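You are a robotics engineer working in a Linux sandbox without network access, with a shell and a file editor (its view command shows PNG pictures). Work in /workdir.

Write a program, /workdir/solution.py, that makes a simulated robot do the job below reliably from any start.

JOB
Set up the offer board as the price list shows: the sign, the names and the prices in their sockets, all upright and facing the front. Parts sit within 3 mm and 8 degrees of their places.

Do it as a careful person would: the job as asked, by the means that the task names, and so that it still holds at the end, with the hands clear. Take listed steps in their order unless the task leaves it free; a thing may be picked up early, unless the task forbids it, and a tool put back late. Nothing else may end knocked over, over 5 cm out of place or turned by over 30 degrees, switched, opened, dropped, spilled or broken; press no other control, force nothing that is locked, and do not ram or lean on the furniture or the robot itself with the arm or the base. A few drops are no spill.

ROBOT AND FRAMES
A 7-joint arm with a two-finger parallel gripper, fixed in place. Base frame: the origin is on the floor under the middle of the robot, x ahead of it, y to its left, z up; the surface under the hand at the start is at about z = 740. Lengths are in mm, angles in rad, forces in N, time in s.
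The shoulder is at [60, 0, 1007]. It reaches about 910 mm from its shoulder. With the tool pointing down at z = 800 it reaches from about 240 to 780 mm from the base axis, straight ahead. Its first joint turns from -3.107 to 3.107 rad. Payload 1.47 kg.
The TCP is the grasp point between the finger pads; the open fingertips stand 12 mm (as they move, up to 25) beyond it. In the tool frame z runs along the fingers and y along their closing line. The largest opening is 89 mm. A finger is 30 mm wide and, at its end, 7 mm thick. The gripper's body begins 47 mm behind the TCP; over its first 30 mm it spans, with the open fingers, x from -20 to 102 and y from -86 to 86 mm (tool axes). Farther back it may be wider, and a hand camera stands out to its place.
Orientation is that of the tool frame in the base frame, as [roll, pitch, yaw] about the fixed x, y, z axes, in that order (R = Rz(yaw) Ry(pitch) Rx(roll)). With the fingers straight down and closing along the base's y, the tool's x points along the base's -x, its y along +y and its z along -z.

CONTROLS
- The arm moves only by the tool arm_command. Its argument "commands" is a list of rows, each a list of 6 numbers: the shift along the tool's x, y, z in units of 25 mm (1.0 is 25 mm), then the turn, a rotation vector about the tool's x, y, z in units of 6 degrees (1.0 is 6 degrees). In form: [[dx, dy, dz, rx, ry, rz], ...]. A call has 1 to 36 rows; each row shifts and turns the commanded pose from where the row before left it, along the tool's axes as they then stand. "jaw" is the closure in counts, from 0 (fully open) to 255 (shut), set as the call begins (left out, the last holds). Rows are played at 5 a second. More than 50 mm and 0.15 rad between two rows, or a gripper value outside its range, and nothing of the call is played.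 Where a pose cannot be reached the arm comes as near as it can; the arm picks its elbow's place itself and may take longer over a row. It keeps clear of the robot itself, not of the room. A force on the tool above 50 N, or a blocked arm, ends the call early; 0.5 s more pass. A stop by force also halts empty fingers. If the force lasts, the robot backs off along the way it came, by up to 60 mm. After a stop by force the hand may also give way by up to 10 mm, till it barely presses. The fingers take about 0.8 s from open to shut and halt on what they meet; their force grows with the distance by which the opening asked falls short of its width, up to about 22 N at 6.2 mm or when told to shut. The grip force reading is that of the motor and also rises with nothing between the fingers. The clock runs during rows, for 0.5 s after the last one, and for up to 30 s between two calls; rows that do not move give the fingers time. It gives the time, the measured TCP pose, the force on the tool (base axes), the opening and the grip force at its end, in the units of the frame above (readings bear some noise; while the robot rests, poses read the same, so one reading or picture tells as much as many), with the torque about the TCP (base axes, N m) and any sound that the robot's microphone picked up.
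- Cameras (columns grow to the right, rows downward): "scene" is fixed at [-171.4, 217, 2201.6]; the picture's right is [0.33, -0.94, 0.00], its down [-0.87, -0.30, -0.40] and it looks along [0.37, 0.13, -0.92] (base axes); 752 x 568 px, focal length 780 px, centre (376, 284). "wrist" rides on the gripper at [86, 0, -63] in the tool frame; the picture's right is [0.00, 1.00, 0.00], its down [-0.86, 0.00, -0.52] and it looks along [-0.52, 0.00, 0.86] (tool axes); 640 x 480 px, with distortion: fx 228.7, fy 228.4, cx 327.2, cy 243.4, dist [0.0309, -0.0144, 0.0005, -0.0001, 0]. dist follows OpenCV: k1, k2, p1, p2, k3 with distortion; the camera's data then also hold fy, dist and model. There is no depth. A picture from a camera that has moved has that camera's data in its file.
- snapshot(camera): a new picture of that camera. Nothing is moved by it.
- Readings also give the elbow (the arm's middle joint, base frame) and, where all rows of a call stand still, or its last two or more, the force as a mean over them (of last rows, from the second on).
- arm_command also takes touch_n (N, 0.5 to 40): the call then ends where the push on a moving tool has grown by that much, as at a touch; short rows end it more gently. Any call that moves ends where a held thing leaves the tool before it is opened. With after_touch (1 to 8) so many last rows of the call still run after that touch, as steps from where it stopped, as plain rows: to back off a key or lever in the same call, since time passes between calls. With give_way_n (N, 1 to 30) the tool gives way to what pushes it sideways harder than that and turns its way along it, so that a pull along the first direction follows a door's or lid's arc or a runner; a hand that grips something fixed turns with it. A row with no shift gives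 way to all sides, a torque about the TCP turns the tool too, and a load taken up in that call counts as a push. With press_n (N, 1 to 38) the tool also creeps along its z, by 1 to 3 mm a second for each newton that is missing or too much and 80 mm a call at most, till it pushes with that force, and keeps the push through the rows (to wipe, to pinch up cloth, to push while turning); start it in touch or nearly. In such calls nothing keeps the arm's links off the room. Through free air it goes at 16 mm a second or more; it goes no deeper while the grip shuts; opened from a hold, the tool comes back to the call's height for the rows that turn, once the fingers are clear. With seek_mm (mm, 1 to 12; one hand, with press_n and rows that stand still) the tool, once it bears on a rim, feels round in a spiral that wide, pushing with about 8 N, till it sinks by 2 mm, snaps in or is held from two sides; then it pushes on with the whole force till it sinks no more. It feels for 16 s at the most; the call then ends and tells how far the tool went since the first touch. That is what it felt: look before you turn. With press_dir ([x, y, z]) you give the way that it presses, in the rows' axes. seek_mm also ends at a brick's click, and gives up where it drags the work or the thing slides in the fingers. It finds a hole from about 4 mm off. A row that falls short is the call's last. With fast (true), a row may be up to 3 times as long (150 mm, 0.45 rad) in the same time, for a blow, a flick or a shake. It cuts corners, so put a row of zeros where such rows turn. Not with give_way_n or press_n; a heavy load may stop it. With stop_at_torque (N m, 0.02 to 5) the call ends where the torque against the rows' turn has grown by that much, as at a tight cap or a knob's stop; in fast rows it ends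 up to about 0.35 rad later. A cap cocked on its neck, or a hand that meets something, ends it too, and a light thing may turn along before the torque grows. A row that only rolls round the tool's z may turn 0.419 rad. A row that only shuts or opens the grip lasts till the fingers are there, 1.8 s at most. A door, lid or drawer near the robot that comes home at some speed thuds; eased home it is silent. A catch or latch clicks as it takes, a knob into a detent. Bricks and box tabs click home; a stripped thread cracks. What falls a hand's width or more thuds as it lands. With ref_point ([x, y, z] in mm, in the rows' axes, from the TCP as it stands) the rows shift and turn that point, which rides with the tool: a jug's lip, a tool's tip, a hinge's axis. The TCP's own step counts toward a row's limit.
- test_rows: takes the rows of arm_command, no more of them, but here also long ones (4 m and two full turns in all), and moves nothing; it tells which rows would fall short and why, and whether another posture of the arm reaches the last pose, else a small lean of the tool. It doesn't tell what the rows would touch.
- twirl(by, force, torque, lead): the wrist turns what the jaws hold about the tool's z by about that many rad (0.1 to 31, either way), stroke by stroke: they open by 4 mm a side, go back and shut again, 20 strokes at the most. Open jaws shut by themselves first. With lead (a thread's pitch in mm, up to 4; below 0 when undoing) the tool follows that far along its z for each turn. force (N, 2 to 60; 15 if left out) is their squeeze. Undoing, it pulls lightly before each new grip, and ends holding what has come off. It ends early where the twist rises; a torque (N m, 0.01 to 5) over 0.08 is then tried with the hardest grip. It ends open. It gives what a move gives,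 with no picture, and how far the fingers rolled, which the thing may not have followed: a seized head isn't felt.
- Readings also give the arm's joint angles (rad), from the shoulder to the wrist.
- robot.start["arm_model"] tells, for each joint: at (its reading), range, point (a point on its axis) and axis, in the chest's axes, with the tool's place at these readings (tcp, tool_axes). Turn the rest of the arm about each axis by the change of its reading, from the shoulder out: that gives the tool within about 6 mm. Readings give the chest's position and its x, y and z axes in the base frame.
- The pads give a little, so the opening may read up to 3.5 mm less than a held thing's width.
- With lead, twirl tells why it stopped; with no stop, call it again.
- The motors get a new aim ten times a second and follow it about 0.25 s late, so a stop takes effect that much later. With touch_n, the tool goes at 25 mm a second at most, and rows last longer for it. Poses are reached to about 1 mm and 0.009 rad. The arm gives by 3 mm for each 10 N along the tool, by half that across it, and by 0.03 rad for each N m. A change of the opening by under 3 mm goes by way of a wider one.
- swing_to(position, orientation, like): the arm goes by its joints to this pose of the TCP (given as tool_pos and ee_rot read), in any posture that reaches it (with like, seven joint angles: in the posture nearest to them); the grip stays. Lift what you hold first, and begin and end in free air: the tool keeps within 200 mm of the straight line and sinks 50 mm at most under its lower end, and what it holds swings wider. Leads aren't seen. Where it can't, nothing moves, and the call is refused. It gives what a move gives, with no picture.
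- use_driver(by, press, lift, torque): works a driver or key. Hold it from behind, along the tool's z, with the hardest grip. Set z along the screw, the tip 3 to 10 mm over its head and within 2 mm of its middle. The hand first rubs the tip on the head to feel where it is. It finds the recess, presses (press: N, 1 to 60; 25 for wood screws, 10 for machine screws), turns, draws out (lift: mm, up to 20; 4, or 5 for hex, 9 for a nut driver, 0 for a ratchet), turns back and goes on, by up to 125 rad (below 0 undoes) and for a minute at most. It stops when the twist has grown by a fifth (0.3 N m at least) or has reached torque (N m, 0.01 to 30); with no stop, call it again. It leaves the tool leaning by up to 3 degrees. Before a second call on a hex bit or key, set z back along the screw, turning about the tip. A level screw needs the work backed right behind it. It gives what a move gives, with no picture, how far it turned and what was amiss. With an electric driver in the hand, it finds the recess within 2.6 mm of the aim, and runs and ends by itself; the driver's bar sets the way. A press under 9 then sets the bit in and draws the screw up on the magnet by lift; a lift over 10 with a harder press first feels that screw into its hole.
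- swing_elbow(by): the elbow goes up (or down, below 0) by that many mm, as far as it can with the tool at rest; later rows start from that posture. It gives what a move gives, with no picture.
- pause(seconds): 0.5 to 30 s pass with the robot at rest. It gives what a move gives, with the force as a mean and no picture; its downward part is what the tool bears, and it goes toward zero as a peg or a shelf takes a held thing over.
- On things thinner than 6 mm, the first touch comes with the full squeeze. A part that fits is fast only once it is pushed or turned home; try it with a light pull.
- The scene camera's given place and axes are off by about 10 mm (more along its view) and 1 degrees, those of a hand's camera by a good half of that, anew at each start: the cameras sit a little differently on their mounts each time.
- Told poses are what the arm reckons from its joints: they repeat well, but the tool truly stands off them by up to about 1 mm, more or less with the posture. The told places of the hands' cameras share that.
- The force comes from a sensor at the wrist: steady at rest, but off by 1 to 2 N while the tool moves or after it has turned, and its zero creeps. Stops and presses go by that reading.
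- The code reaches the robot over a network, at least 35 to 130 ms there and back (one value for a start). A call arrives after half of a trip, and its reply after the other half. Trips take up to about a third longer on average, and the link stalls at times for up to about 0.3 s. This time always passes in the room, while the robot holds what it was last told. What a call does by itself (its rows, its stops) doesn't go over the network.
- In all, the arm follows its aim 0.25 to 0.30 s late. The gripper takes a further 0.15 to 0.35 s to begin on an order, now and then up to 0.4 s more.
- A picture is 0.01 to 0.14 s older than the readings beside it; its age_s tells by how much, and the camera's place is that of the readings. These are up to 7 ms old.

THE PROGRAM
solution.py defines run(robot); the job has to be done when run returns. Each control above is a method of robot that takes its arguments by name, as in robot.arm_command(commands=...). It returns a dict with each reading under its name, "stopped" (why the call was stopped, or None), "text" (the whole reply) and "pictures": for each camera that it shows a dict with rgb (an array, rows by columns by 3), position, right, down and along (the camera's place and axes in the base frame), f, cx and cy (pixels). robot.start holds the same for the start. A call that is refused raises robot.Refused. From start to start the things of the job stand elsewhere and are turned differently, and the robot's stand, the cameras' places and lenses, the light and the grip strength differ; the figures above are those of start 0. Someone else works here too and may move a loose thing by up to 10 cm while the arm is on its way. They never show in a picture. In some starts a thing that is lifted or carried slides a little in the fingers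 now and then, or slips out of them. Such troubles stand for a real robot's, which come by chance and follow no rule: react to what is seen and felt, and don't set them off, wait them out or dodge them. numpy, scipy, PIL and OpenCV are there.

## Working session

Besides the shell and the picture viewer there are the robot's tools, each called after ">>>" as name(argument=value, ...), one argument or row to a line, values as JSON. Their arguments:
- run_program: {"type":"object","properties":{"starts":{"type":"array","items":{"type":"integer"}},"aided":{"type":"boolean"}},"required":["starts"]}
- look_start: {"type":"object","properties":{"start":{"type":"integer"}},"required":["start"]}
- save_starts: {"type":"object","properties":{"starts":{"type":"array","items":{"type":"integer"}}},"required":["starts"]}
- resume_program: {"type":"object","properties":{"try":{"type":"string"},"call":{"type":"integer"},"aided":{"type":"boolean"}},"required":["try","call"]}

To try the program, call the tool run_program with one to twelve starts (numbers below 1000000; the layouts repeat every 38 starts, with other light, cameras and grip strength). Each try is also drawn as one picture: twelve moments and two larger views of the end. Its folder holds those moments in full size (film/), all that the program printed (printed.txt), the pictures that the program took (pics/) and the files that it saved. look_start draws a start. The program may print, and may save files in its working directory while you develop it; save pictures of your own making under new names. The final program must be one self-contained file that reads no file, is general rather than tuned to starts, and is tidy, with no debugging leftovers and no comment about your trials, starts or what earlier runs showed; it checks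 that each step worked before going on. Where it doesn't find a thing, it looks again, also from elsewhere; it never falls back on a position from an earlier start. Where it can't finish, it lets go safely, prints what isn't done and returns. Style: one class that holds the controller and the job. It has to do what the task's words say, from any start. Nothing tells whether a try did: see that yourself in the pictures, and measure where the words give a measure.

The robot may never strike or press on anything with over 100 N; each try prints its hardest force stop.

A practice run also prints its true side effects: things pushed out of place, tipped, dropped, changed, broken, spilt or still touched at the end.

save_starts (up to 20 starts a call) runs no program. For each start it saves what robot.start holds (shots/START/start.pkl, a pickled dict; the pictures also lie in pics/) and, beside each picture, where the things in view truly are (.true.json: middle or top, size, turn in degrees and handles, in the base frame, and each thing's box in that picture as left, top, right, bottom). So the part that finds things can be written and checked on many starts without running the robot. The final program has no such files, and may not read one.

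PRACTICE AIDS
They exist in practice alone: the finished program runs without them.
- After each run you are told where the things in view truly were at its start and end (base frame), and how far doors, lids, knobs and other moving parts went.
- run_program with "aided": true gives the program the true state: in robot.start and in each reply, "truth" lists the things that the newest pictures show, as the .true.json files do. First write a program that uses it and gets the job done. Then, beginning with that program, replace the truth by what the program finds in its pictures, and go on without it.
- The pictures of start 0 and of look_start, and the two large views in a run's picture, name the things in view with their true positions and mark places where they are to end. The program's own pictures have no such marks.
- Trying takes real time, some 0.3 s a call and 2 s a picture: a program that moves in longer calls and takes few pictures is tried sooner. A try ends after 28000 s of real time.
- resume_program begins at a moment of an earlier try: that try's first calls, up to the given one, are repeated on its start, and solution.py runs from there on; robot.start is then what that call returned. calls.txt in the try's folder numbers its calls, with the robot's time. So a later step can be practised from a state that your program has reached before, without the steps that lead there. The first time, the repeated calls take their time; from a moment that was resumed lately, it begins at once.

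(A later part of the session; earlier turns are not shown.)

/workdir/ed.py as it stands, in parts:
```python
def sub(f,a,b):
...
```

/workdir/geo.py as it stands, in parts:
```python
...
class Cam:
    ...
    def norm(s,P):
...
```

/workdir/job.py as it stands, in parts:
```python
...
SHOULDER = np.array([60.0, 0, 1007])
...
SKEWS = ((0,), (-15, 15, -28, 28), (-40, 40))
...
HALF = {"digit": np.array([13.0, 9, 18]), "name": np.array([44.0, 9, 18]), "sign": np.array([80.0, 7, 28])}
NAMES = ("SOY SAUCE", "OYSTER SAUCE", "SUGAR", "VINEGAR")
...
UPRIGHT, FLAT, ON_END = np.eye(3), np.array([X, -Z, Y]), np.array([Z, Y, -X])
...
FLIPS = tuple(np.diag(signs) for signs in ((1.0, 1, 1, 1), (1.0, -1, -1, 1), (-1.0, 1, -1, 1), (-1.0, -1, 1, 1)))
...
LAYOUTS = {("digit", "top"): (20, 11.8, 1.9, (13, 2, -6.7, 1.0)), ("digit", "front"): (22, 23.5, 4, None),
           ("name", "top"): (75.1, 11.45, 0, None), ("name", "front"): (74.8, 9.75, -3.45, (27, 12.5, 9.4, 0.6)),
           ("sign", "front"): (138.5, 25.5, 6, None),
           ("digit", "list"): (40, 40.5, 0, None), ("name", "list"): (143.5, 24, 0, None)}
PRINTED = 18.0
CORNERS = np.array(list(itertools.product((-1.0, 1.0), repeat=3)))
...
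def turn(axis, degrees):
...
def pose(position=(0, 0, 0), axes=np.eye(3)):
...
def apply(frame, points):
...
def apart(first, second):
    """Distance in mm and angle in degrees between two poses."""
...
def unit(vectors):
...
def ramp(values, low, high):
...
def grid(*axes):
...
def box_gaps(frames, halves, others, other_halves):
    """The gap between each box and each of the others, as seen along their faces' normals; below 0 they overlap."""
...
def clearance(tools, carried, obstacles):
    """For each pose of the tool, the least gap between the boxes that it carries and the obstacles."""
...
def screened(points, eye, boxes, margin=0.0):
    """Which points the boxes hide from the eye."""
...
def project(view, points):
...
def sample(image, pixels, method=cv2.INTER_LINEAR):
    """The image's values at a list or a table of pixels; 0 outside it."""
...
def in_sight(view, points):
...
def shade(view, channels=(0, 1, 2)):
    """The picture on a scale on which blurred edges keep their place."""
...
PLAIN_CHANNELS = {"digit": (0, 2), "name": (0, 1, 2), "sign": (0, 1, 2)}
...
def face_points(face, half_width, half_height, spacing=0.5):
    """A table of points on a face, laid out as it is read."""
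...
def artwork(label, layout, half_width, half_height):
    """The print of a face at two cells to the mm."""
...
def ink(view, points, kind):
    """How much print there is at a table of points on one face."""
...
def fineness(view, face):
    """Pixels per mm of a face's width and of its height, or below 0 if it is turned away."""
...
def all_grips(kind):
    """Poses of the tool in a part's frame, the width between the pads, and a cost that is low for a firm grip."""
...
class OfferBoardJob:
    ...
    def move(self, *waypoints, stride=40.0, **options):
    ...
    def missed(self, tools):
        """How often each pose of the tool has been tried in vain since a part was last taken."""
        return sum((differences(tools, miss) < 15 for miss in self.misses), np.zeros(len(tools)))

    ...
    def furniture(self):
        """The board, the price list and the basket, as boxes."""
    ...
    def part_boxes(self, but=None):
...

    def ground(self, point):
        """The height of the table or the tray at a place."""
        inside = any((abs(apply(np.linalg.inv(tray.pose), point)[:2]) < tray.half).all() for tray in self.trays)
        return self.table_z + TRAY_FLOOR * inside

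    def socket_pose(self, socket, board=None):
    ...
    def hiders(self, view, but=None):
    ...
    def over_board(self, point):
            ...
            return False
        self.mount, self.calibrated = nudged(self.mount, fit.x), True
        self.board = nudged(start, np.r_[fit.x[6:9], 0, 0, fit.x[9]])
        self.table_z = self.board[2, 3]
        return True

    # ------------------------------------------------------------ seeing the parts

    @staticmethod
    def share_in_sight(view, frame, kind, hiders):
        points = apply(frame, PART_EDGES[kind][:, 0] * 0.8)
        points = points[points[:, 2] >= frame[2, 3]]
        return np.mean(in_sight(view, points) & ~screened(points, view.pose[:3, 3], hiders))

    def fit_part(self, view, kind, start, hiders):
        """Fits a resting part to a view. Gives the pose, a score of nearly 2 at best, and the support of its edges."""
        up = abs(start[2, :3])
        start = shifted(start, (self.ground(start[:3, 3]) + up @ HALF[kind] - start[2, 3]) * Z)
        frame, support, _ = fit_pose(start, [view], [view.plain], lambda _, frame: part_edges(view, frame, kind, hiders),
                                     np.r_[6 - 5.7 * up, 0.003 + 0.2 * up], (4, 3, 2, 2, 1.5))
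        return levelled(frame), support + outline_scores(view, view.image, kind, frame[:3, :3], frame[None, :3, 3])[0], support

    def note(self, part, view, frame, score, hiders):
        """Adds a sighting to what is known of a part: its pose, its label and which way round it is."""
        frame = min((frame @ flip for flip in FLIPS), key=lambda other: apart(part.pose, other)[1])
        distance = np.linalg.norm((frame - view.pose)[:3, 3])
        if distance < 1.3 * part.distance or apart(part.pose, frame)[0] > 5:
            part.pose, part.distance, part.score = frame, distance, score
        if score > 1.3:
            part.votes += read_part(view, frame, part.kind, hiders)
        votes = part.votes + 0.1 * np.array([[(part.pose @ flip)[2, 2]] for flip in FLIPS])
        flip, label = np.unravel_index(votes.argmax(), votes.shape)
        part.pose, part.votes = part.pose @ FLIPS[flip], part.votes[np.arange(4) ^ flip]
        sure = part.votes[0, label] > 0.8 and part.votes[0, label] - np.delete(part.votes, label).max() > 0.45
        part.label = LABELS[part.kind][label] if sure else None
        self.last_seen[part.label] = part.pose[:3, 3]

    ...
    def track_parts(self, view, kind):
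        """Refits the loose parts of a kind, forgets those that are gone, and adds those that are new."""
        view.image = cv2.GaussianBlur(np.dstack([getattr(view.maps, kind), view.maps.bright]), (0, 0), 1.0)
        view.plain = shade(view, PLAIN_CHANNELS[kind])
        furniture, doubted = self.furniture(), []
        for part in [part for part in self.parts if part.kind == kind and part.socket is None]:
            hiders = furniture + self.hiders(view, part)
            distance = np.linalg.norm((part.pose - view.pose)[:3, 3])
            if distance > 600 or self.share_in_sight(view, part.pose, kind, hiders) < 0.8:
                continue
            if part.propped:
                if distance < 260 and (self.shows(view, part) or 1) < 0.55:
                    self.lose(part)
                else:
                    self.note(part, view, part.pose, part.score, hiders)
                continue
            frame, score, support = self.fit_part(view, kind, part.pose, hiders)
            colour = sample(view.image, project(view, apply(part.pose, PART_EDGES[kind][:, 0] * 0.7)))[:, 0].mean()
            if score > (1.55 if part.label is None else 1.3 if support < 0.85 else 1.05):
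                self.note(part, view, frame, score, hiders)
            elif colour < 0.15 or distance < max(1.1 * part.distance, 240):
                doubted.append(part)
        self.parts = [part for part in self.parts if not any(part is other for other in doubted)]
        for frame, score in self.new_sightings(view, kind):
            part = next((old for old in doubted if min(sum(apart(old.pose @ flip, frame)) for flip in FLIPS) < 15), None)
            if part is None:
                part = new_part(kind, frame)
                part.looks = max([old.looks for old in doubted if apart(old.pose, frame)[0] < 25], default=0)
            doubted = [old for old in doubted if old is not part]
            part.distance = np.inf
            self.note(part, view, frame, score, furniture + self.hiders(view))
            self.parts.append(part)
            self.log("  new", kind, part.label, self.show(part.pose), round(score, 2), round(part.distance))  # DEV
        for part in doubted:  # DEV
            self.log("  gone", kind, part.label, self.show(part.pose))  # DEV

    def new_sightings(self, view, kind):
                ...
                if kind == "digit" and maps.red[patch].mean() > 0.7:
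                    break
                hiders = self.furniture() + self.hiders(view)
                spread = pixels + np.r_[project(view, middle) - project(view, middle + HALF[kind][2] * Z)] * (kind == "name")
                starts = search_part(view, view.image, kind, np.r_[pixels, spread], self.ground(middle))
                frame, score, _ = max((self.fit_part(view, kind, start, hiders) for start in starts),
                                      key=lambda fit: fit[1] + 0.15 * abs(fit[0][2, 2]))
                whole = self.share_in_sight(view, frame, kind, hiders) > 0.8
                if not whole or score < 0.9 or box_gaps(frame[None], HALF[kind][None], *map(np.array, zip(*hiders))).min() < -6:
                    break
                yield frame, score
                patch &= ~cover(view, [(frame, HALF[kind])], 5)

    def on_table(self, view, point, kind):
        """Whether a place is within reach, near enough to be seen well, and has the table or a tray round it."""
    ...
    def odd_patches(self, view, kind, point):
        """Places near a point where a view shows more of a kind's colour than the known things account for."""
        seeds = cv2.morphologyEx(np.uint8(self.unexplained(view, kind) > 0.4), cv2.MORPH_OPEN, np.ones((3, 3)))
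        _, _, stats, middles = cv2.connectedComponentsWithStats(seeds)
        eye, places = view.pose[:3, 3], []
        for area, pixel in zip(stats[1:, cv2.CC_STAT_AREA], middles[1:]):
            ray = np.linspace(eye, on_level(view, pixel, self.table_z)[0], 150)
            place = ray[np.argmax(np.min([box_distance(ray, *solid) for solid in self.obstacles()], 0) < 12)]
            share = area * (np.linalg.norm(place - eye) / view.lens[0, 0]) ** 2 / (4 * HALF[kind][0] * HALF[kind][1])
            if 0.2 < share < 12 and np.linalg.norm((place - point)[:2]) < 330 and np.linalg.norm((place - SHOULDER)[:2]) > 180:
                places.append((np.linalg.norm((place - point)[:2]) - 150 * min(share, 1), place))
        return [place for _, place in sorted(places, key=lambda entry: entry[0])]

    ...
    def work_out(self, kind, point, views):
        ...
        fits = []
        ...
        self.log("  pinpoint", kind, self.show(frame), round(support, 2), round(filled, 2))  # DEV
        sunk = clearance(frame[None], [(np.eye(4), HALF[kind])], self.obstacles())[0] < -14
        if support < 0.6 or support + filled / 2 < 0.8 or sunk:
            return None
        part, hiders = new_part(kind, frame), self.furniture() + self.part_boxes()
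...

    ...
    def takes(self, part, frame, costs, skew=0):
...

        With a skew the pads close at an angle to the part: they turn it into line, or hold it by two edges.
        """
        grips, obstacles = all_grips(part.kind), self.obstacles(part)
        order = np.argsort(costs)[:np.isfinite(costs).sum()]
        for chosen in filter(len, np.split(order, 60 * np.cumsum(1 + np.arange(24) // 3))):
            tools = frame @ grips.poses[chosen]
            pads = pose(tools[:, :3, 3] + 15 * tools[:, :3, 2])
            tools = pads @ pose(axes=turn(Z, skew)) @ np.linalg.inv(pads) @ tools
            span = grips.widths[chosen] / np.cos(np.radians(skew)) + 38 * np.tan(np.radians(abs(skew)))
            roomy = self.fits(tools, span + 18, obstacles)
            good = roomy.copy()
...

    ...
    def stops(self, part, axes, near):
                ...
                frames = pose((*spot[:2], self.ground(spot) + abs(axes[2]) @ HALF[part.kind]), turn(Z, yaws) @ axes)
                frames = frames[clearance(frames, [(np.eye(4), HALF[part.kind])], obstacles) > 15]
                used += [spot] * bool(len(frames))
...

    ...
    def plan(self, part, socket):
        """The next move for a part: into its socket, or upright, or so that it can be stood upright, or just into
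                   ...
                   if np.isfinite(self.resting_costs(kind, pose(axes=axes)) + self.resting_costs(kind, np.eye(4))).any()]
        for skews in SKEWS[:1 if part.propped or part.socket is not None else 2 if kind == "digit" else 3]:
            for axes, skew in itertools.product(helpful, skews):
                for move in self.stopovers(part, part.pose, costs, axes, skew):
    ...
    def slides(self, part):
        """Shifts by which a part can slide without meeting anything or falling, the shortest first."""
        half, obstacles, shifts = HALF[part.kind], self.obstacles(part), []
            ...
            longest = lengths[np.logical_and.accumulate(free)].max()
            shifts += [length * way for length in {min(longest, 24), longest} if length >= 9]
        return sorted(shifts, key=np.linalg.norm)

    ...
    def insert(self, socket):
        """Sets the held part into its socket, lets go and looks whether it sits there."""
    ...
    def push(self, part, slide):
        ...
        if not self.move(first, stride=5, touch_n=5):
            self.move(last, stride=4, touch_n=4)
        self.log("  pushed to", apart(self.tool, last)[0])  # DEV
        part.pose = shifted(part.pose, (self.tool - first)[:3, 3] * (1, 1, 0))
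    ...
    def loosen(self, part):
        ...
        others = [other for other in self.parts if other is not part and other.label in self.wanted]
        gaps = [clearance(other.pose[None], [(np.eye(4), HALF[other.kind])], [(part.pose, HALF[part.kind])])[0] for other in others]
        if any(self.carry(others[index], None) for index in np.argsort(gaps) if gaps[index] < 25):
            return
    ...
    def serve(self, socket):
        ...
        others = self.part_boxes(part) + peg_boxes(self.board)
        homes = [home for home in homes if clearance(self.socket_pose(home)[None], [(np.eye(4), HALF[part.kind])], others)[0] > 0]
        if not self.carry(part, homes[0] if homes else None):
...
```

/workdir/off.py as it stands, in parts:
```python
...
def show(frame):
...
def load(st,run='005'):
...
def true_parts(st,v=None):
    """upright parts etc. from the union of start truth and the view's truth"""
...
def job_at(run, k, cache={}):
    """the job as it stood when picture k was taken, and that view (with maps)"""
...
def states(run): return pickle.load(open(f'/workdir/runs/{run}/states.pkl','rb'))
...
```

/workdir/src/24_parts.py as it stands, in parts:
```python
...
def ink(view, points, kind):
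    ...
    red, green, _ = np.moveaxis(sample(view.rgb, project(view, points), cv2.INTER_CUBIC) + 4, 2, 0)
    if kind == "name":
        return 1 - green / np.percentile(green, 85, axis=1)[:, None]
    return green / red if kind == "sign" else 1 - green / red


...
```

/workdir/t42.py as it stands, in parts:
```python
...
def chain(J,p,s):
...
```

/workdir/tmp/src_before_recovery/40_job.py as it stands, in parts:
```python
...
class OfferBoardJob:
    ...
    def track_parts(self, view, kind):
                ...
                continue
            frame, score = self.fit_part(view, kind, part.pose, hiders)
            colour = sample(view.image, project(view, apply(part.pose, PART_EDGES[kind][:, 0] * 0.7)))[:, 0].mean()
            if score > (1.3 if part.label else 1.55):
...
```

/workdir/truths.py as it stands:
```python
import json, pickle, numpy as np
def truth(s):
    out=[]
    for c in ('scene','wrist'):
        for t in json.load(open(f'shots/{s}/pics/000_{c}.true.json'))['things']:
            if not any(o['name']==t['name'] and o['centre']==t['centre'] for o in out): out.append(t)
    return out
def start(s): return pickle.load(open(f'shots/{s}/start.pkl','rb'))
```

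```bash
cd /workdir && cat > t50.py <<'EOF'
# collects crops of name faces with their true label
from off import *
import os
out=[]
for run in sorted(os.listdir('runs')):
    if run[:3] not in ('019','020','021') or not os.path.exists(f'runs/{run}/states.pkl'): continue
    n=len(states(run))
    for k in range(10,min(n,130)):
        J,v=job_at(run,k)
        T=[t for t in true_parts(0,v) if t.kind=='name'] if v.truth else []
        for p in J.parts:
            if p.kind!='name' or p.socket is not None: continue
            t=[t for t in T if np.linalg.norm(t.pose[:3,3]-p.pose[:3,3])<6]
            if not t or np.linalg.norm((p.pose-v.pose)[:3,3])>600: continue
            hid=J.furniture()+J.hiders(v,p)
            if J.share_in_sight(v,p.pose,'name',hid)<.8: continue
            f=p.pose
            if not p.propped:
                v.image = cv2.GaussianBlur(np.dstack([v.maps.name, v.maps.bright]), (0, 0), 1.0); v.plain = shade(v, PLAIN_CHANNELS['name'])
                f,s,_=J.fit_part(v,'name',p.pose,hid)
                if s<1.25: continue
            x,y,z=HALF['name']; faces=[]
            for i,fl in enumerate(FLIPS):
                for place,face,hh in (('top',f@fl@pose(z*Z),y),('front',f@fl@pose(-y*Y,FLAT),PRINTED)):
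                    fine,corners=fineness(v,face),apply(face, grid((-0.8, 0, 0.8), (-0.8, 0, 0.8), [1]) * (x, hh, 2))
                    if not in_sight(v,corners).all() or screened(corners,v.pose[:3,3],hid).any(): continue
                    w=ramp(fine[1]*LAYOUTS['name',place][1],4,11)*ramp(fine[0],.15,.35)
                    if w==0: continue
                    g=sample(v.rgb,project(v,face_points(face,x,hh)[4:-4,4:-4]),cv2.INTER_CUBIC)[...,1]+4
                    faces.append((i,place,hh,fine,w,g.astype(np.float16)))
            out.append((run,k,t[0].label,p.label,abs(f[2,:3]).argmax(),faces))
    print(run,len(out),flush=True)
pickle.dump(out,open('tmp/names.pkl','wb'))
EOF
time python t50.py | tail -3; python chk.py 020_start38 2>&1 | tail -5; cat chk.py
```

```text
021_start55 809
021_start58 845
021_start59 876
"""final state per run folder, from the newest truth of every thing (aided runs)"""
import sys,glob,pickle,numpy as np
for run in sorted(glob.glob('/workdir/runs/%s_start*'%sys.argv[1])):
    st,calls=pickle.load(open(run+'/calls.pkl','rb')); last={}
    T=[r['truth'] for n,k,r in calls if n=='snapshot' and r.get('truth')]
    bad=[]
    for t in T[-1]+T[-2]:
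        if ('block' in t['name'] or 'sign' in t['name']) and t.get('tilt',0)>2: bad.append((t['name'],t['tilt']))
    log=open(run+'/log.txt').read()
    print(run.split('/')[-1],'tilted',bad,{k:log.count(k) for k in ('MISHAP','probed','UNTANGLE','LOOSEN','PUSH','pinpoint','examine','UNSEEN','STOPPED','SHORT','SOUND','move [')})
real	1m22.429s
user	1m28.288s
sys	0m4.094s
```

```bash
cd /workdir && cat > t51.py <<'EOF'
from off import *
D=pickle.load(open('tmp/names.pkl','rb'))
def old(g): return 1-g/np.percentile(g,85,axis=1)[:,None]
def cols(g):
    g=g/np.percentile(g,85,axis=1)[:,None]
    return 1-g/cv2.GaussianBlur(np.percentile(g,85,axis=0)[None],(0,0),10)
def close(g,k=25):
    return 1-g/cv2.blur(cv2.morphologyEx(g,cv2.MORPH_CLOSE,np.ones((1,k))),(k,1))
def close2(g,k=21):
    return 1-g/cv2.blur(cv2.dilate(g,np.ones((1,k))),(41,1))
def cols2(g):
    g=g/cv2.GaussianBlur(np.percentile(g,85,axis=0)[None],(0,0),10)
    return 1-g/np.percentile(g,85,axis=1)[:,None]
def votes(faces,ink,floor=4e-4,lo=.12):
    V=np.zeros((4,4))
    for i,place,hh,fine,w,g in faces:
        seen=cv2.GaussianBlur(np.float32(ink(np.float32(g))),(0,0),.8)
        for j,label in enumerate(NAMES):
            blur=np.hypot(1.5/fine,.8)
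            art=cv2.GaussianBlur(artwork(label,LAYOUTS['name',place],44.,hh),(0,0),sigmaX=blur[0],sigmaY=blur[1])
            shared=cv2.matchTemplate(art,seen,cv2.TM_CCOEFF).max()/seen.size; spread=art[4:-4,4:-4].var()
            gain=np.clip(shared/spread,lo,1.2); mis=max(seen.var()-2*gain*shared+gain**2*spread,0)
            V[i,j]+=w*np.log((seen.var()+floor)/(mis+floor))
    return V
for name,f in (('old',old),('cols',cols),('cols2',cols2),('close',close),('close2',close2)):
    R=[]
    for run,k,t,l,ax,faces in D:
        V=votes(faces,f); j=NAMES.index(t); i=V[:,j].argmax()
        true=V[i,j]; other=np.delete(V.ravel(),i*4+j).max()
        R.append((ax,true,true-other,other))
    R=np.array(R)
    for ax in (0,1,2):
        r=R[R[:,0]==ax]
        print(name,ax,len(r),'true pct',np.percentile(r[:,1],[10,25,50,75]),'margin',np.percentile(r[:,2],[0,1,10,25,50,75]),'sure',np.mean((r[:,1]>.8)&(r[:,2]>.45)).round(2))
EOF
python t51.py; for r in 015 016 017 018 019 020; do grep -c "slipped out" runs/${r}_start*/log.txt | grep -v ":0"; done
```

```text
old 0 18 true pct [0.   0.02 0.33 0.54] margin [-0.   -0.    0.    0.01  0.21  0.33] sure 0.17
old 1 27 true pct [0.   0.55 1.07 1.43] margin [-0.01 -0.01  0.    0.29  0.57  0.84] sure 0.63
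old 2 831 true pct [0.   0.62 1.26 2.01] margin [-0.02  0.    0.    0.43  0.99  1.67] sure 0.68
cols 0 18 true pct [0.   0.02 0.89 1.33] margin [0.   0.   0.   0.01 0.64 1.05] sure 0.5
cols 1 27 true pct [0.   0.54 1.2  1.43] margin [-0.01 -0.01  0.    0.28  0.71  0.86] sure 0.63
cols 2 831 true pct [0.   0.61 1.43 2.11] margin [-0.01  0.    0.    0.44  1.15  1.79] sure 0.69
cols2 0 18 true pct [0.   0.03 1.33 1.75] margin [0.   0.   0.   0.01 0.91 1.33] sure 0.67
cols2 1 27 true pct [0.   0.54 1.22 1.45] margin [-0.02 -0.01  0.    0.28  0.72  0.85] sure 0.63
cols2 2 831 true pct [0.   0.64 1.54 2.16] margin [-0.01  0.    0.    0.46  1.23  1.83] sure 0.71
close 0 18 true pct [0.   0.   0.8  1.29] margin [0.   0.   0.   0.   0.58 0.97] sure 0.5
close 1 27 true pct [0.   0.34 0.92 1.12] margin [0.   0.   0.   0.16 0.5  0.61] sure 0.56
close 2 831 true pct [0.   0.35 1.24 1.94] margin [0.   0.   0.   0.26 0.97 1.65] sure 0.59
close2 0 18 true pct [0.   0.01 0.97 1.48] margin [0.   0.   0.   0.   0.68 1.1 ] sure 0.61
close2 1 27 true pct [0.   0.44 1.16 1.29] margin [0.   0.   0.   0.21 0.65 0.73] sure 0.59
close2 2 831 true pct [0.   0.49 1.48 2.13] margin [-0.    0.    0.    0.36  1.17  1.8 ] sure 0.65
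runs/015_start18/log.txt:1
runs/015_start22/log.txt:2
runs/016_start1/log.txt:2
runs/016_start2/log.txt:1
runs/016_start9/log.txt:1
runs/018_start19/log.txt:1
runs/019_start22/log.txt:1
runs/019_start37/log.txt:2
```

```bash
cd /workdir && cat ed.py && cat > e_.py <<'EOF'
from ed import *
P='src/24_parts.py'
sub(P,'''    if kind == "name":
        return 1 - green / np.percentile(green, 85, axis=1)[:, None]
''','''    if kind == "name":
        green = green / cv2.GaussianBlur(np.percentile(green, 85, axis=0)[None], (0, 0), 10)
        return 1 - green / np.percentile(green, 85, axis=1)[:, None]
''')
sub(J,'''        if distance < 1.3 * part.distance or apart(part.pose, frame)[0] > 5:
            part.pose, part.distance, part.score = frame, distance, score
''','''        moved = apart(part.pose, frame)[0] > 5
        if moved or distance < 1.3 * part.distance:
            part.pose, part.distance = frame, distance
        part.score = score if moved else max(score, part.score)
''')
sub(J,'''        furniture, doubted = self.furniture(), []
''','''        furniture, doubted, shaded = self.furniture(), [], []
''')
sub(J,'''            frame, score, support = self.fit_part(view, kind, part.pose, hiders)
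''','''            frame, score = self.fit_part(view, kind, part.pose, hiders)
''')
sub(J,'''            if score > (1.55 if part.label is None else 1.3 if support < 0.85 else 1.05):
                self.note(part, view, frame, score, hiders)
            elif colour < 0.15 or distance < max(1.1 * part.distance, 240):
                doubted.append(part)
''','''            if score > (1.55 if part.label is None else 1.3):
                self.note(part, view, frame, score, hiders)
            elif colour < 0.15 or distance < max(1.1 * part.distance, 240):
                doubted.append(part)
                if score > 1.05 and part.score > 1.55:
                    shaded.append((part, view, frame, score, hiders))
''')
EOF
grep -n "fit_part" src/*.py t*.py | head -20; cat t40.py | head -40
```

```text
def sub(f,a,b):
    s=open(f).read(); assert s.count(a)==1,(f,a,s.count(a)); open(f,'w').write(s.replace(a,b))
def between(f,a,b,new):
    s=open(f).read(); i=s.index(a); j=s.index(b,i); open(f,'w').write(s[:i]+new+s[j:])
J='src/40_job.py'
src/40_job.py:382:    def fit_part(self, view, kind, start, hiders):
src/40_job.py:442:            frame, score, support = self.fit_part(view, kind, part.pose, hiders)
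src/40_job.py:485:                frame, score, _ = max((self.fit_part(view, kind, start, hiders) for start in starts),
t40.py:7:    f,s=J.fit_part(v,kind,p.pose,hid)
t49.py:9:    f,s,sup=J.fit_part(v,kind,p.pose,hid)
t50.py:20:                f,s,_=J.fit_part(v,'name',p.pose,hid)
from off import *
for k in (46,51,56,71,73,75):
    J,v=job_at('018_start19',k); J.verbose=1
    p=[p for p in J.parts if p.label=='OYSTER SAUCE'][0]; kind='name'
    v.image = cv2.GaussianBlur(np.dstack([getattr(v.maps, kind), v.maps.bright]), (0, 0), 1.0)
    v.plain = shade(v, PLAIN_CHANNELS[kind]); hid=J.furniture()+J.hiders(v,p)
    f,s=J.fit_part(v,kind,p.pose,hid)
    print(k,show(v.tool),'share',J.share_in_sight(v,p.pose,kind,hid),'score',s,show(f),'outline',outline_scores(v,v.image,kind,f[:3,:3],f[None,:3,3]), 'edge',J.edge_fit([v],kind,p.pose,(1,1,.2,.002,.002,.02),(3,2,1.5),p)[1:])
```

```bash
cd /workdir && cat > e_.py <<'EOF'
from ed import *
P='src/24_parts.py'
sub(P,'''    if kind == "name":
        return 1 - green / np.percentile(green, 85, axis=1)[:, None]
''','''    if kind == "name":
        green = green / cv2.GaussianBlur(np.percentile(green, 85, axis=0)[None], (0, 0), 10)
        return 1 - green / np.percentile(green, 85, axis=1)[:, None]
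''')
sub(J,'''        if distance < 1.3 * part.distance or apart(part.pose, frame)[0] > 5:
            part.pose, part.distance, part.score = frame, distance, score
''','''        moved = apart(part.pose, frame)[0] > 5
        if moved or distance < 1.3 * part.distance:
            part.pose, part.distance = frame, distance
        part.score = score if moved else max(score, part.score)
''')
sub(J,'''        furniture, doubted = self.furniture(), []
''','''        furniture, doubted, shaded = self.furniture(), [], []
''')
sub(J,'''                doubted.append(part)
''','''                doubted.append(part)
                shaded += [part] * bool(score > 1.05 and part.score > 1.55)
''')
sub(J,'''        for part in doubted:  # DEV
            self.log("  gone", kind, part.label, self.show(part.pose))  # DEV
''','''        self.parts += [part for part in shaded if self.room_for(kind, part.pose, self.part_boxes()) > -4]
        for part in doubted:  # DEV
            self.log("  kept" if any(part is other for other in self.parts) else "  gone", kind, part.label, self.show(part.pose))  # DEV
''')
sub(J,'''    def ground(self, point):
''','''    @staticmethod
    def room_for(kind, frames, boxes):
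        """The least gap between a part, at one pose or at each of several, and the boxes."""
        return clearance(frames.reshape(-1, 4, 4), [(np.eye(4), HALF[kind])], boxes).reshape(frames.shape[:-2])

    def ground(self, point):
''')
sub(J,'''        sunk = clearance(frame[None], [(np.eye(4), HALF[kind])], self.obstacles())[0] < -14
        if support < 0.6 or support + filled / 2 < 0.8 or sunk:
''','''        if support < 0.6 or support + filled / 2 < 0.8 or self.room_for(kind, frame, self.obstacles()) < -14:
''')
sub(J,'''frames[clearance(frames, [(np.eye(4), HALF[part.kind])], obstacles) > 15]''','''frames[self.room_for(part.kind, frames, obstacles) > 15]''')
sub(J,'''        gaps = [clearance(other.pose[None], [(np.eye(4), HALF[other.kind])], [(part.pose, HALF[part.kind])])[0] for other in others]
''','''        gaps = [self.room_for(other.kind, other.pose, [(part.pose, HALF[part.kind])]) for other in others]
''')
sub(J,'''if clearance(self.socket_pose(home)[None], [(np.eye(4), HALF[part.kind])], others)[0] > 0]''','''if self.room_for(part.kind, self.socket_pose(home), others) > 0]''')
sub(J,'''                if not whole or score < 0.9 or box_gaps(frame[None], HALF[kind][None], *map(np.array, zip(*hiders))).min() < -6:
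''','''                if not whole or score < 0.9 or self.room_for(kind, frame, hiders) < -6:
''')
sub(J,'''            if 0.2 < share < 12 and np.linalg.norm((place - point)[:2]) < 330 and np.linalg.norm((place - SHOULDER)[:2]) > 180:
                places.append((np.linalg.norm((place - point)[:2]) - 150 * min(share, 1), place))
''','''            distance = np.linalg.norm((place - point)[:2])
            if 0.2 < share < 12 and distance < 330 and (self.over_board(place) or self.on_table(view, place, kind)):
                places.append((distance - 150 * min(share, 1), place))
''')
sub(J,'''        With a skew the pads close at an angle to the part: they turn it into line, or hold it by two edges.
        """
        grips, obstacles = all_grips(part.kind), self.obstacles(part)
''','''        With a skew the pads close at an angle to the part: they turn it into line, or hold it by two edges.
        The skew is about the vertical, or about the axis that a leaning part has tipped round.
        """
        grips, obstacles = all_grips(part.kind), self.obstacles(part)
        lean = np.cross(frame[:3, abs(frame[2, :3]).argmax()], Z)
        skewed = pose(axes=turn(unit(lean) if np.linalg.norm(lean) > 0.1 else Z, skew))
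''')
sub(J,'''            tools = pads @ pose(axes=turn(Z, skew)) @ np.linalg.inv(pads) @ tools
            span = grips.widths[chosen] / np.cos(np.radians(skew)) + 38 * np.tan(np.radians(abs(skew)))
''','''            tools = pads @ skewed @ np.linalg.inv(pads) @ tools
            corners = np.linalg.inv(tools)[:, 1] @ frame @ np.c_[CORNERS * HALF[part.kind], np.ones(8)].T
            span = np.minimum(grips.widths[chosen] / np.cos(np.radians(skew)) + 38 * np.tan(np.radians(abs(skew))),
                              2 * np.ceil(abs(corners).max(1)))
''')
sub(J,'''        for skews in SKEWS[:1 if part.propped or part.socket is not None else 2 if kind == "digit" else 3]:
''','''        for skews in SKEWS[:1 if part.socket is not None else 2 if part.propped or kind == "digit" else 3]:
''')
sub(J,'''        """Shifts by which a part can slide without meeting anything or falling, the shortest first."""''',
 '''        """Untried shifts by which a part can slide without meeting anything or falling, the shortest first."""''')
sub(J,'''            shifts += [length * way for length in {min(longest, 24), longest} if length >= 9]
''','''            if not self.missed(pose([part.pose[:3, 3] + 30 * way]))[0]:
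                shifts += [length * way for length in {min(longest, 24), longest} if length >= 9]
''')
sub(J,'''            self.move(last, stride=4, touch_n=4)
''','''            self.misses.append(pose(part.pose[:3, 3] + 30 * unit(slide)))
            self.move(last, stride=4, touch_n=4)
''')
sub(J,'''        """How often each pose of the tool has been tried in vain since a part was last taken."""''','''        """How often each pose has been aimed for in vain since a part was last taken."""''')
EOF
python e_.py && cat t42.py t14.py
```

```text
from off import *
def tilt(t): return round(np.degrees(np.arctan2(t[2,0],-t[2,2])))
WANT=['SUGAR','3','6','0','OYSTER SAUCE','5','8','0','SOY SAUCE','7','9','5','SPECIAL OFFER']
def chain(J,p,s):
    for k in range(6):
        t=time.time(); m=J.plan(p,s)
        if m is None: print('  FAIL',show(p.pose)); break
        print('  ',round(time.time()-t,1),'s tilt',tilt(m.tool),'->',tilt(m.target@m.grip),'w',m.width,'open',round(m.opening),'grip',m.grip[:3,3],'to',m.socket,show(m.target)); p.pose=m.target
        if m.socket is not None: break
if __name__=='__main__':
  for a in sys.argv[1:]:
    run,k,l=a.split(':'); J,v=job_at(run,int(k)); print(a)
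    p=[p for p in J.parts if p.label==l and p.socket is None][0]; chain(J,p,[s for s in range(13) if WANT[s]==l and not J.seated(s)][0])
from off import *
WANT=['SUGAR','3','6','0','OYSTER SAUCE','5','8','0','SOY SAUCE','7','9','5','SPECIAL OFFER']
def tilt(t): return round(np.degrees(np.arctan2(t[2,0],-t[2,2])))
t=time.time(); print([len(all_grips(k).costs) for k in HALF],time.time()-t)
for st in ALL:
    J=OfferBoardJob(types.SimpleNamespace(start=start(st))); J.mount,J.board,J.table_z=pickle.load(open(f'/workdir/tmp/cal{st}.pkl','rb'))
    J.parts,J.stand,J.basket,J.trays=pickle.load(open(f'tmp/world{st}.pkl','rb')); out=[]; t0=time.time()
    for p in J.parts: p.propped=False; p.stuck=False
    for s,w in enumerate(WANT):
        c=[p for p in J.parts if p.label==w and p.socket is None] or [p for p in J.parts if p.label is None and p.kind==SOCKETS[s][0] and p.score>1.3]
        if not c: out.append(w+':none'); continue
        p=c[0]; o=w[:3]+':'
        for k in range(4):
            m=J.plan(p,s)
            if m is None: o+='FAIL'+show(p.pose); break
            sk=wrapped(heading(m.tool[:3,1])-heading((p.pose@m.grip)[:3,1]))
            o+=f'({tilt(m.tool)},{tilt(m.target@m.grip)}'+(f' w{m.width:.0f}' if m.width>20 else '')+(f' sk{sk:.0f}' if abs(sk)>1 else '')+(' tight' if m.opening<m.width+10 else '')+')'; p.pose=m.target
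            if m.socket is not None: p.socket=s; break
        if not o.endswith(':(0,0)'): out.append(o)
    print(st,round(time.time()-t0,1),' '.join(out))
```

```bash
cd /workdir && (python t14.py > tmp/t14.out 2>&1 &) ; python t42.py "021_start50:126:SOY SAUCE" 2>&1 | tail; python - <<'EOF'
import sys; sys.path.insert(0,'/workdir')
from t42 import *
S=states('021_start50')
for k in range(124,131): print(k,[(p.label,show(p.pose),p.propped) for p in S[k]['parts'] if p.kind=='name' and p.socket is None])
EOF
python t42.py 021_start59:19:3; sleep 45; cat tmp/t14.out
```

```text
021_start50:126:SOY SAUCE
Traceback (most recent call last):
  File "/workdir/t42.py", line 13, in <module>
    p=[p for p in J.parts if p.label==l and p.socket is None][0]; chain(J,p,[s for s in range(13) if WANT[s]==l and not J.seated(s)][0])
      ~~~~~~~~~~~~~~~~~~~~~~~~~~~~~~~~~~~~~~~~~~~~~~~~~~~~~~~^^^
IndexError: list index out of range
124 [('VINEGAR', '[71 666 763|yaw -56 up 0.00 -0.00 1.00]', False), (None, '[224 415 785|yaw -65 up -1.00 -0.00 0.00]', False)]
125 [('VINEGAR', '[71 666 763|yaw -56 up 0.00 -0.00 1.00]', False), (None, '[224 415 785|yaw -65 up -1.00 -0.00 0.00]', False)]
126 [('VINEGAR', '[71 666 763|yaw -56 up 0.00 -0.00 1.00]', False), (None, '[224 415 785|yaw -65 up -1.00 -0.00 0.00]', False)]
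127 [('VINEGAR', '[71 666 763|yaw -56 up 0.00 -0.00 1.00]', False)]
128 [('VINEGAR', '[71 666 763|yaw -56 up 0.00 -0.00 1.00]', False)]
129 [('VINEGAR', '[71 666 763|yaw -56 up 0.00 -0.00 1.00]', False)]
130 [('VINEGAR', '[71 666 763|yaw -56 up 0.00 -0.00 1.00]', False)]
021_start59:19:3
   2.8 s tilt 30 -> 30 w 26.0 open 44 grip [ 0.   19.93 19.86] to None [490 374 762|yaw 41 up 0.00 0.00 1.00]
   0.1 s tilt 0 -> 0 w 18.0 open 36 grip [ 0.  0. 22.] to 1 [295 484 767|yaw -49 up 0.00 0.00 1.00]
[25630, 19044, 15344] 0.551809549331665
25 1.9 6:(10,10) 8:(20,20) 5:(-30,-30)
22 2.1 3:(0,0 tight) 0:(0,0 w26)(-30,60 w26)(0,0) 7:(-10,-10) 9:(-30,-30)
6 1.8 SUG:(-20,70 w36 tight)(50,-40) 0:(-10,-10) 5:(0,0 w26) 0:(20,20) 7:(-20,-20) 9:(-10,-10 w26 tight)
19 12.4 SUG:(50,50 sk-28)(-10,-10) OYS:(-40,50 w36 tight)(-20,70)(-10,-10) SOY:(10,10) 9:(0,0 w26) SPE:(20,20)
7 1.9 SUG:(20,20) 0:(-20,-20 w26)(0,0) OYS:(10,10) SOY:(10,10) SPE:(20,20)
18 2.4 SUG:(-10,-10) 3:(0,0 w26) 0:(0,0 tight) OYS:(-10,-10) 8:(0,0 w26) SOY:(30,30)(10,10) SPE:(40,40)
14 1.4 0:(-40,50 w26)(0,0) 7:(-20,-20)
3 1.1 SUG:(10,10)
13 1.7 3:(10,10 w26) OYS:(-30,60 w36)(-50,40)
15 1.2 0:(-10,-10) SOY:(10,10) 5:(20,20)
21 2.2 3:(30,30 w26) 6:(10,10 w26 tight) SPE:(30,30)
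28 3.5 0:(-30,-30) 5:(50,50 tight)(0,0) 0:(10,10) 5:(10,10)
32 1.4 3:(20,20) 6:(10,10) 8:(-30,-30) SOY:(0,0 tight) 9:(0,0 w26) 5:(-10,-10)
37 1.9 3:(-10,-10) 5:(-20,-20 tight) 8:(20,20 w26) SOY:(50,50) SPE:(10,10)
```

```bash
cd /workdir && cat > t52.py <<'EOF'
from t42 import *
run='021_start50'
J,_=job_at(run,125); J.verbose=1
V=[job_at(run,k)[1] for k in (123,124,125)]
p=J.work_out('name',np.array([346,579,828.]),V); print(p.label,p.propped,show(p.pose))
m=J.plan(p,8); print(show(m.tool),m.opening,m.width,m.grip[:3,3],show(m.target), show(m.target@np.linalg.inv(p.pose)@m.tool))
chain(J,p,8)
# replay the on-end name
J,_=job_at(run,56); J.verbose=1
for k in (56,57,58,59,70,71,73,78,96):
    _,v=job_at(run,k); J.reading=v.reading; J.track_parts(v,'name'); print(k,[(p.label,show(p.pose),round(p.score,2)) for p in J.parts if p.kind=='name' and p.socket is None and p.pose[2,3]>775])
EOF
python t52.py
```

```text
  pinpoint name [346 579 828|yaw -45 up 0.00 0.94 0.34] 0.96 0.29
SOY SAUCE True [346 579 828|yaw -45 up 0.00 0.94 0.34]
[342 582 847|yaw 132 up -0.34 0.14 -0.93] 54.0 36.0 [-4.88 19.4   0.  ] [166 483 785|yaw 78 up -1.00 0.00 0.00] [151 494 789|yaw -40 up 0.94 -0.00 -0.34]
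   0.9 s tilt -20 -> 70 w 36.0 open 54 grip [-4.88 19.4   0.  ] to None [166 483 785|yaw 78 up -1.00 0.00 0.00]
   0.5 s tilt -40 -> 50 w 18.0 open 36 grip [-11.49   0.    16.64] to None [166 483 759|yaw -57 up 0.00 0.00 1.00]
   0.1 s tilt 0 -> 0 w 18.0 open 36 grip [-0.  0. 22.] to 8 [350 584 831|yaw -45 up 0.00 0.00 1.00]
56 [('OYSTER SAUCE', '[224 414 785|yaw -67 up -1.00 -0.00 -0.00]', 2.0)]
57 [('OYSTER SAUCE', '[224 414 785|yaw -68 up -1.00 -0.00 -0.00]', 2.0)]
  kept name OYSTER SAUCE [224 414 785|yaw -68 up -1.00 -0.00 -0.00]
58 [('OYSTER SAUCE', '[224 414 785|yaw -68 up -1.00 -0.00 -0.00]', 2.0)]
59 [('OYSTER SAUCE', '[224 414 785|yaw -68 up -1.00 -0.00 -0.00]', 2.0)]
70 [('OYSTER SAUCE', '[224 414 785|yaw -68 up -1.00 -0.00 -0.00]', 2.0)]
71 [('OYSTER SAUCE', '[223 414 785|yaw -67 up -1.00 -0.00 -0.00]', 2.0)]
73 [('OYSTER SAUCE', '[223 414 785|yaw -67 up -1.00 -0.00 -0.00]', 2.0)]
78 [('OYSTER SAUCE', '[223 414 785|yaw -67 up -1.00 -0.00 -0.00]', 2.0)]
96 [('OYSTER SAUCE', '[224 416 785|yaw -68 up -1.00 -0.00 0.00]', 2.0)]
```

```bash
cd /workdir && cat > exp4.py <<'EOF'
def experiment(J):
    J.strays.append(('name', np.array([362,576,894.])))
    J.run()
EOF
python build.py exp exp4.py 021_start50:122; ls runs | tail -3
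```

```text
resume 021_start50 at call 523
021_start55
021_start58
021_start59
```

>>> resume_program(
  try="021_start50",
  call=523,
  aided=true,
)

```text
start 50: the program ran to its end; ended at 1862 s after 550 calls; force stops 0; side effects: none; picture: runs/022_start50/film.png
truly, at the start (base frame, mm): offer board middle [378.0, 506.0, 798.0], turned -45.0 degrees; offer sign middle [215.0, 745.0, 772.0], turned -50.0 degrees; soy sauce name block middle [137.0, 713.0, 762.0], turned -166.0 degrees; number seven block middle [354.0, 260.0, 758.0], turned -5.0 degrees; number nine block middle [397.0, 160.0, 758.0], turned -86.0 degrees; number five block middle [358.0, 331.0, 758.0], turned -178.0 degrees; oyster sauce name block middle [70.0, 585.0, 762.0], turned -46.0 degrees; number five block middle [462.0, 132.0, 758.0], turned 93.0 degrees; number eight block middle [420.0, 203.0, 758.0], turned -177.0 degrees; number zero block middle [587.0, 448.0, 758.0], turned -36.0 degrees; sugar name block middle [470.0, 676.0, 758.0], turned -161.0 degrees; number three block middle [659.0, 437.0, 758.0], turned 25.0 degrees; number six block middle [564.0, 363.0, 762.0], turned -21.0 degrees; number zero block middle [323.0, 300.0, 758.0], turned 157.0 degrees; vinegar name block middle [72.0, 665.0, 762.0], turned -56.0 degrees; name tray middle [132.0, 676.0, 746.0], turned -50.0 degrees
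truly, at the end (base frame, mm): offer board middle [378.0, 506.0, 798.0], turned -45.0 degrees; offer sign middle [440.0, 568.0, 874.0], turned -45.0 degrees; number seven block middle [412.0, 522.0, 831.0], turned -45.0 degrees; number nine block middle [449.0, 485.0, 831.0], turned -45.0 degrees; number five block middle [371.0, 481.0, 799.0], turned -45.0 degrees; oyster sauce name block middle [310.0, 541.0, 799.0], turned -45.0 degrees; number five block middle [477.0, 457.0, 831.0], turned -45.0 degrees; number eight block middle [407.0, 444.0, 799.0], turned -45.0 degrees; number zero block middle [435.0, 416.0, 799.0], turned -45.0 degrees; sugar name block middle [269.0, 501.0, 767.0], turned -45.0 degrees; number three block middle [329.0, 441.0, 767.0], turned -45.0 degrees; number six block middle [367.0, 403.0, 767.0], turned -45.0 degrees; number zero block middle [395.0, 375.0, 767.0], turned -45.0 degrees; number two block middle [481.0, 233.0, 762.0], turned -65.0 degrees; number tray middle [548.0, 258.0, 746.0], turned -45.0 degrees; number one block middle [569.0, 237.0, 762.0], turned -45.0 degrees
truly, parts that move: left white cupboard door turns from 0 (shut) to 108 (open) degrees: 0 at the start, 0 to 0 on the way, 0 at the end
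'OYSTER SAUCE': it was not found where the fingers can take it
'SOY SAUCE': it was not found where the fingers can take it
'SOY SAUCE': it was not found where the fingers can take it
'SOY SAUCE': it was not found where the fingers can take it
'SOY SAUCE': it was not found where the fingers can take it
Not done: SOY SAUCE
cpu 73 s, robot 1862 s, 157 pictures
```

```bash
cd /workdir && cut -c1-150 runs/022_start50/log.txt | grep -v "^  board [0-9]" | awk '/^-- picture/{printf "[%s] ",$3; next}{print}' | head -90
```

```text
[1]   new name None [223 415 785|yaw -63 up -1.00 -0.00 0.00] 1.45 389
[2] [3] [4]   pinpoint name [346 579 828|yaw 135 up -0.00 -0.94 0.34] 0.96 0.28
serve 4 SOY SAUCE [346 579 828|yaw -45 up 0.00 0.94 0.34]
[5]   shows SOY SAUCE 0.9 60
  gone name None [223 415 785|yaw -63 up -1.00 -0.00 0.00]
move [343 582 847|yaw 132 up -0.34 0.14 -0.93] open 54 to None [224 414 785|yaw 68 up -1.00 0.00 0.00] grip [-4.9 19.4  0. ]
picked 40.2 36.0
[6]   hold UNSEEN
  lowered 87.3 [81.7  0.3]
[7]   new name None [218 420 750|yaw 64 up -0.00 -1.00 0.00] 1.29 315
[8] SOUND ['heard: thud']
[9] [10]   pinpoint name [223 415 784|yaw -246 up -1.00 -0.00 0.00] 0.74 -0.11
[11]   new name None [224 415 785|yaw -67 up -1.00 -0.00 0.00] 1.54 367
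examine name [224 415 785|yaw -67 up -1.00 -0.00 0.00] 1
[12]   gone name None [224 415 785|yaw -67 up -1.00 -0.00 0.00]
[13] [14] [15] [16]   pinpoint name [232 416 785|yaw -73 up -0.97 0.23 0.04] 0.3 -0.14
[17] [18] [19] [20] [21] [22]   pinpoint name [368 -605 783|yaw -73 up 0.86 -0.08 0.50] 0.19 -0.1
[23] [24]   new name None [224 414 785|yaw -67 up -1.00 0.00 0.00] 1.53 282
[25] [26] [27]   pinpoint name [224 415 784|yaw -67 up 1.00 0.00 -0.00] 0.74 -0.05
[28]   new name None [229 416 785|yaw 88 up -1.00 0.00 0.00] 0.98 329
examine name [229 416 785|yaw 88 up -1.00 0.00 0.00] 1
[29]   gone name None [229 416 785|yaw 88 up -1.00 0.00 0.00]
[30] [31] [32] [33] [34] [35]   pinpoint name [314 -761 721|yaw -135 up 1.00 -0.06 0.01] 0.24 -0.04
[36] [37] [38]   pinpoint name [407 -678 706|yaw -87 up 0.97 -0.06 0.24] 0.12 -0.09
[39] [40]   new name None [222 413 785|yaw -228 up -1.00 -0.00 0.00] 1.05 386
examine name [222 413 785|yaw -228 up -1.00 -0.00 0.00] 1
[41]   gone name None [222 413 785|yaw -228 up -1.00 -0.00 0.00]
[42] NOT FOUND     ~~~~~~~~~~^^^^^^^^
  File "solution.py", line 1876, in serve
    part = self.find(SOCKETS[socket][0], self.wanted[socket])
  File "solution.py", line 1479, in find
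    raise LookupError("it was not found where the fingers can take it")
LookupError: it was not found where the fingers can take it

[43]   new name None [223 415 785|yaw -61 up 1.00 -0.00 0.00] 1.34 391
examine name [223 415 785|yaw -61 up 1.00 -0.00 0.00] 1
[44] examine name [223 415 785|yaw -66 up -1.00 -0.00 0.00] 2
[45] [46] [47] [48] [49] [50] [51] [52]   pinpoint name [363 -566 762|yaw -68 up 0.98 -0.12 -0.15] 0.17 -0.15
[53] [54] [55] [56] [57] [58] [59] [60] [61]   pinpoint name [398 -748 750|yaw -103 up -1.00 -0.08 -0.01] 0.11 -0.09
[62] [63] [64] NOT FOUND     ~~~~~~~~~~^^^^^^^^
  File "solution.py", line 1876, in serve
    part = self.find(SOCKETS[socket][0], self.wanted[socket])
  File "solution.py", line 1479, in find
    raise LookupError("it was not found where the fingers can take it")
LookupError: it was not found where the fingers can take it

serve 9 7 [354 261 759|yaw -5 up -0.00 -0.00 1.00]
[65] move [353 260 781|yaw 176 up -0.00 -0.00 -1.00] open 36 to 9  grip [-0.  0. 22.]
picked 17.9 18.0
[66]   hold 0.89 [-0.3  0.1 -1.1] 0.6
  line up [ 1.9 -1.2 81.2  0.  -0.7 -0.3]
  lowered 0.7 [0.2 0.5]
[67]   shows 7 0.91 32
serve 10 9 [397 161 759|yaw -86 up 0.00 0.00 1.00]
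[68] move [397 161 781|yaw 94 up -0.00 0.00 -1.00] open 36 to 10  grip [-0.  0. 22.]
picked 17.9 18.0
[69]   hold 0.92 [-0.4  0.2 -0.3] 0.4
  line up [ 0.2  0.6 81.9  0.3 -0.6  0.3]
  lowered 0.9 [0.1 0.6]
[70]   shows 9 0.95 32
serve 11 5 [461 134 759|yaw 94 up -0.00 -0.00 1.00]
[71] move [461 134 781|yaw 94 up -0.00 0.00 -1.00] open 36 to 11  grip [ 0.  0. 22.]
picked 17.9 18.0
[72]   hold 0.84 [-0.1 -0.1 -0.6] 0.6
  line up [-0.6  1.8 86.1 -0.1 -0.6  0. ]
  lowered 0.4 [ 0.1 -0.4]
[73]   shows 5 0.96 32
serve 12 SPECIAL OFFER [214 746 772|yaw -50 up -0.00 -0.00 1.00]
[74] move [218 742 800|yaw -50 up -0.34 0.00 -0.94] open 32 to 12  grip [ 5.1  0.  27.1]
picked 14.0 14.0
[75]   hold 0.84 [-0.3 -0.1 -1.5] 0.3
[76]   line up [25.   0.1 70.  -0.2 -0.1  0. ]
  lowered 0.2 [-0.4  0.1]
[77]   shows SPECIAL OFFER 0.95 48
[78] [79]   shows SUGAR 1.0 40
  shows 3 0.94 37
  shows 6 0.81 16
  shows 0 0.0 0
[80]   shows 0 0.96 32
  shows 5 0.82 29
  shows 8 0.53 4
  shows 8 0.9 33
  shows 0 0.0 0
  shows 0 0.93 17
  shows 7 0.0 0
  shows 7 0.93 37
  shows 9 0.0 0
  shows 9 1.0 6
[81]   shows 9 0.95 32
  shows 5 0.0 0
```

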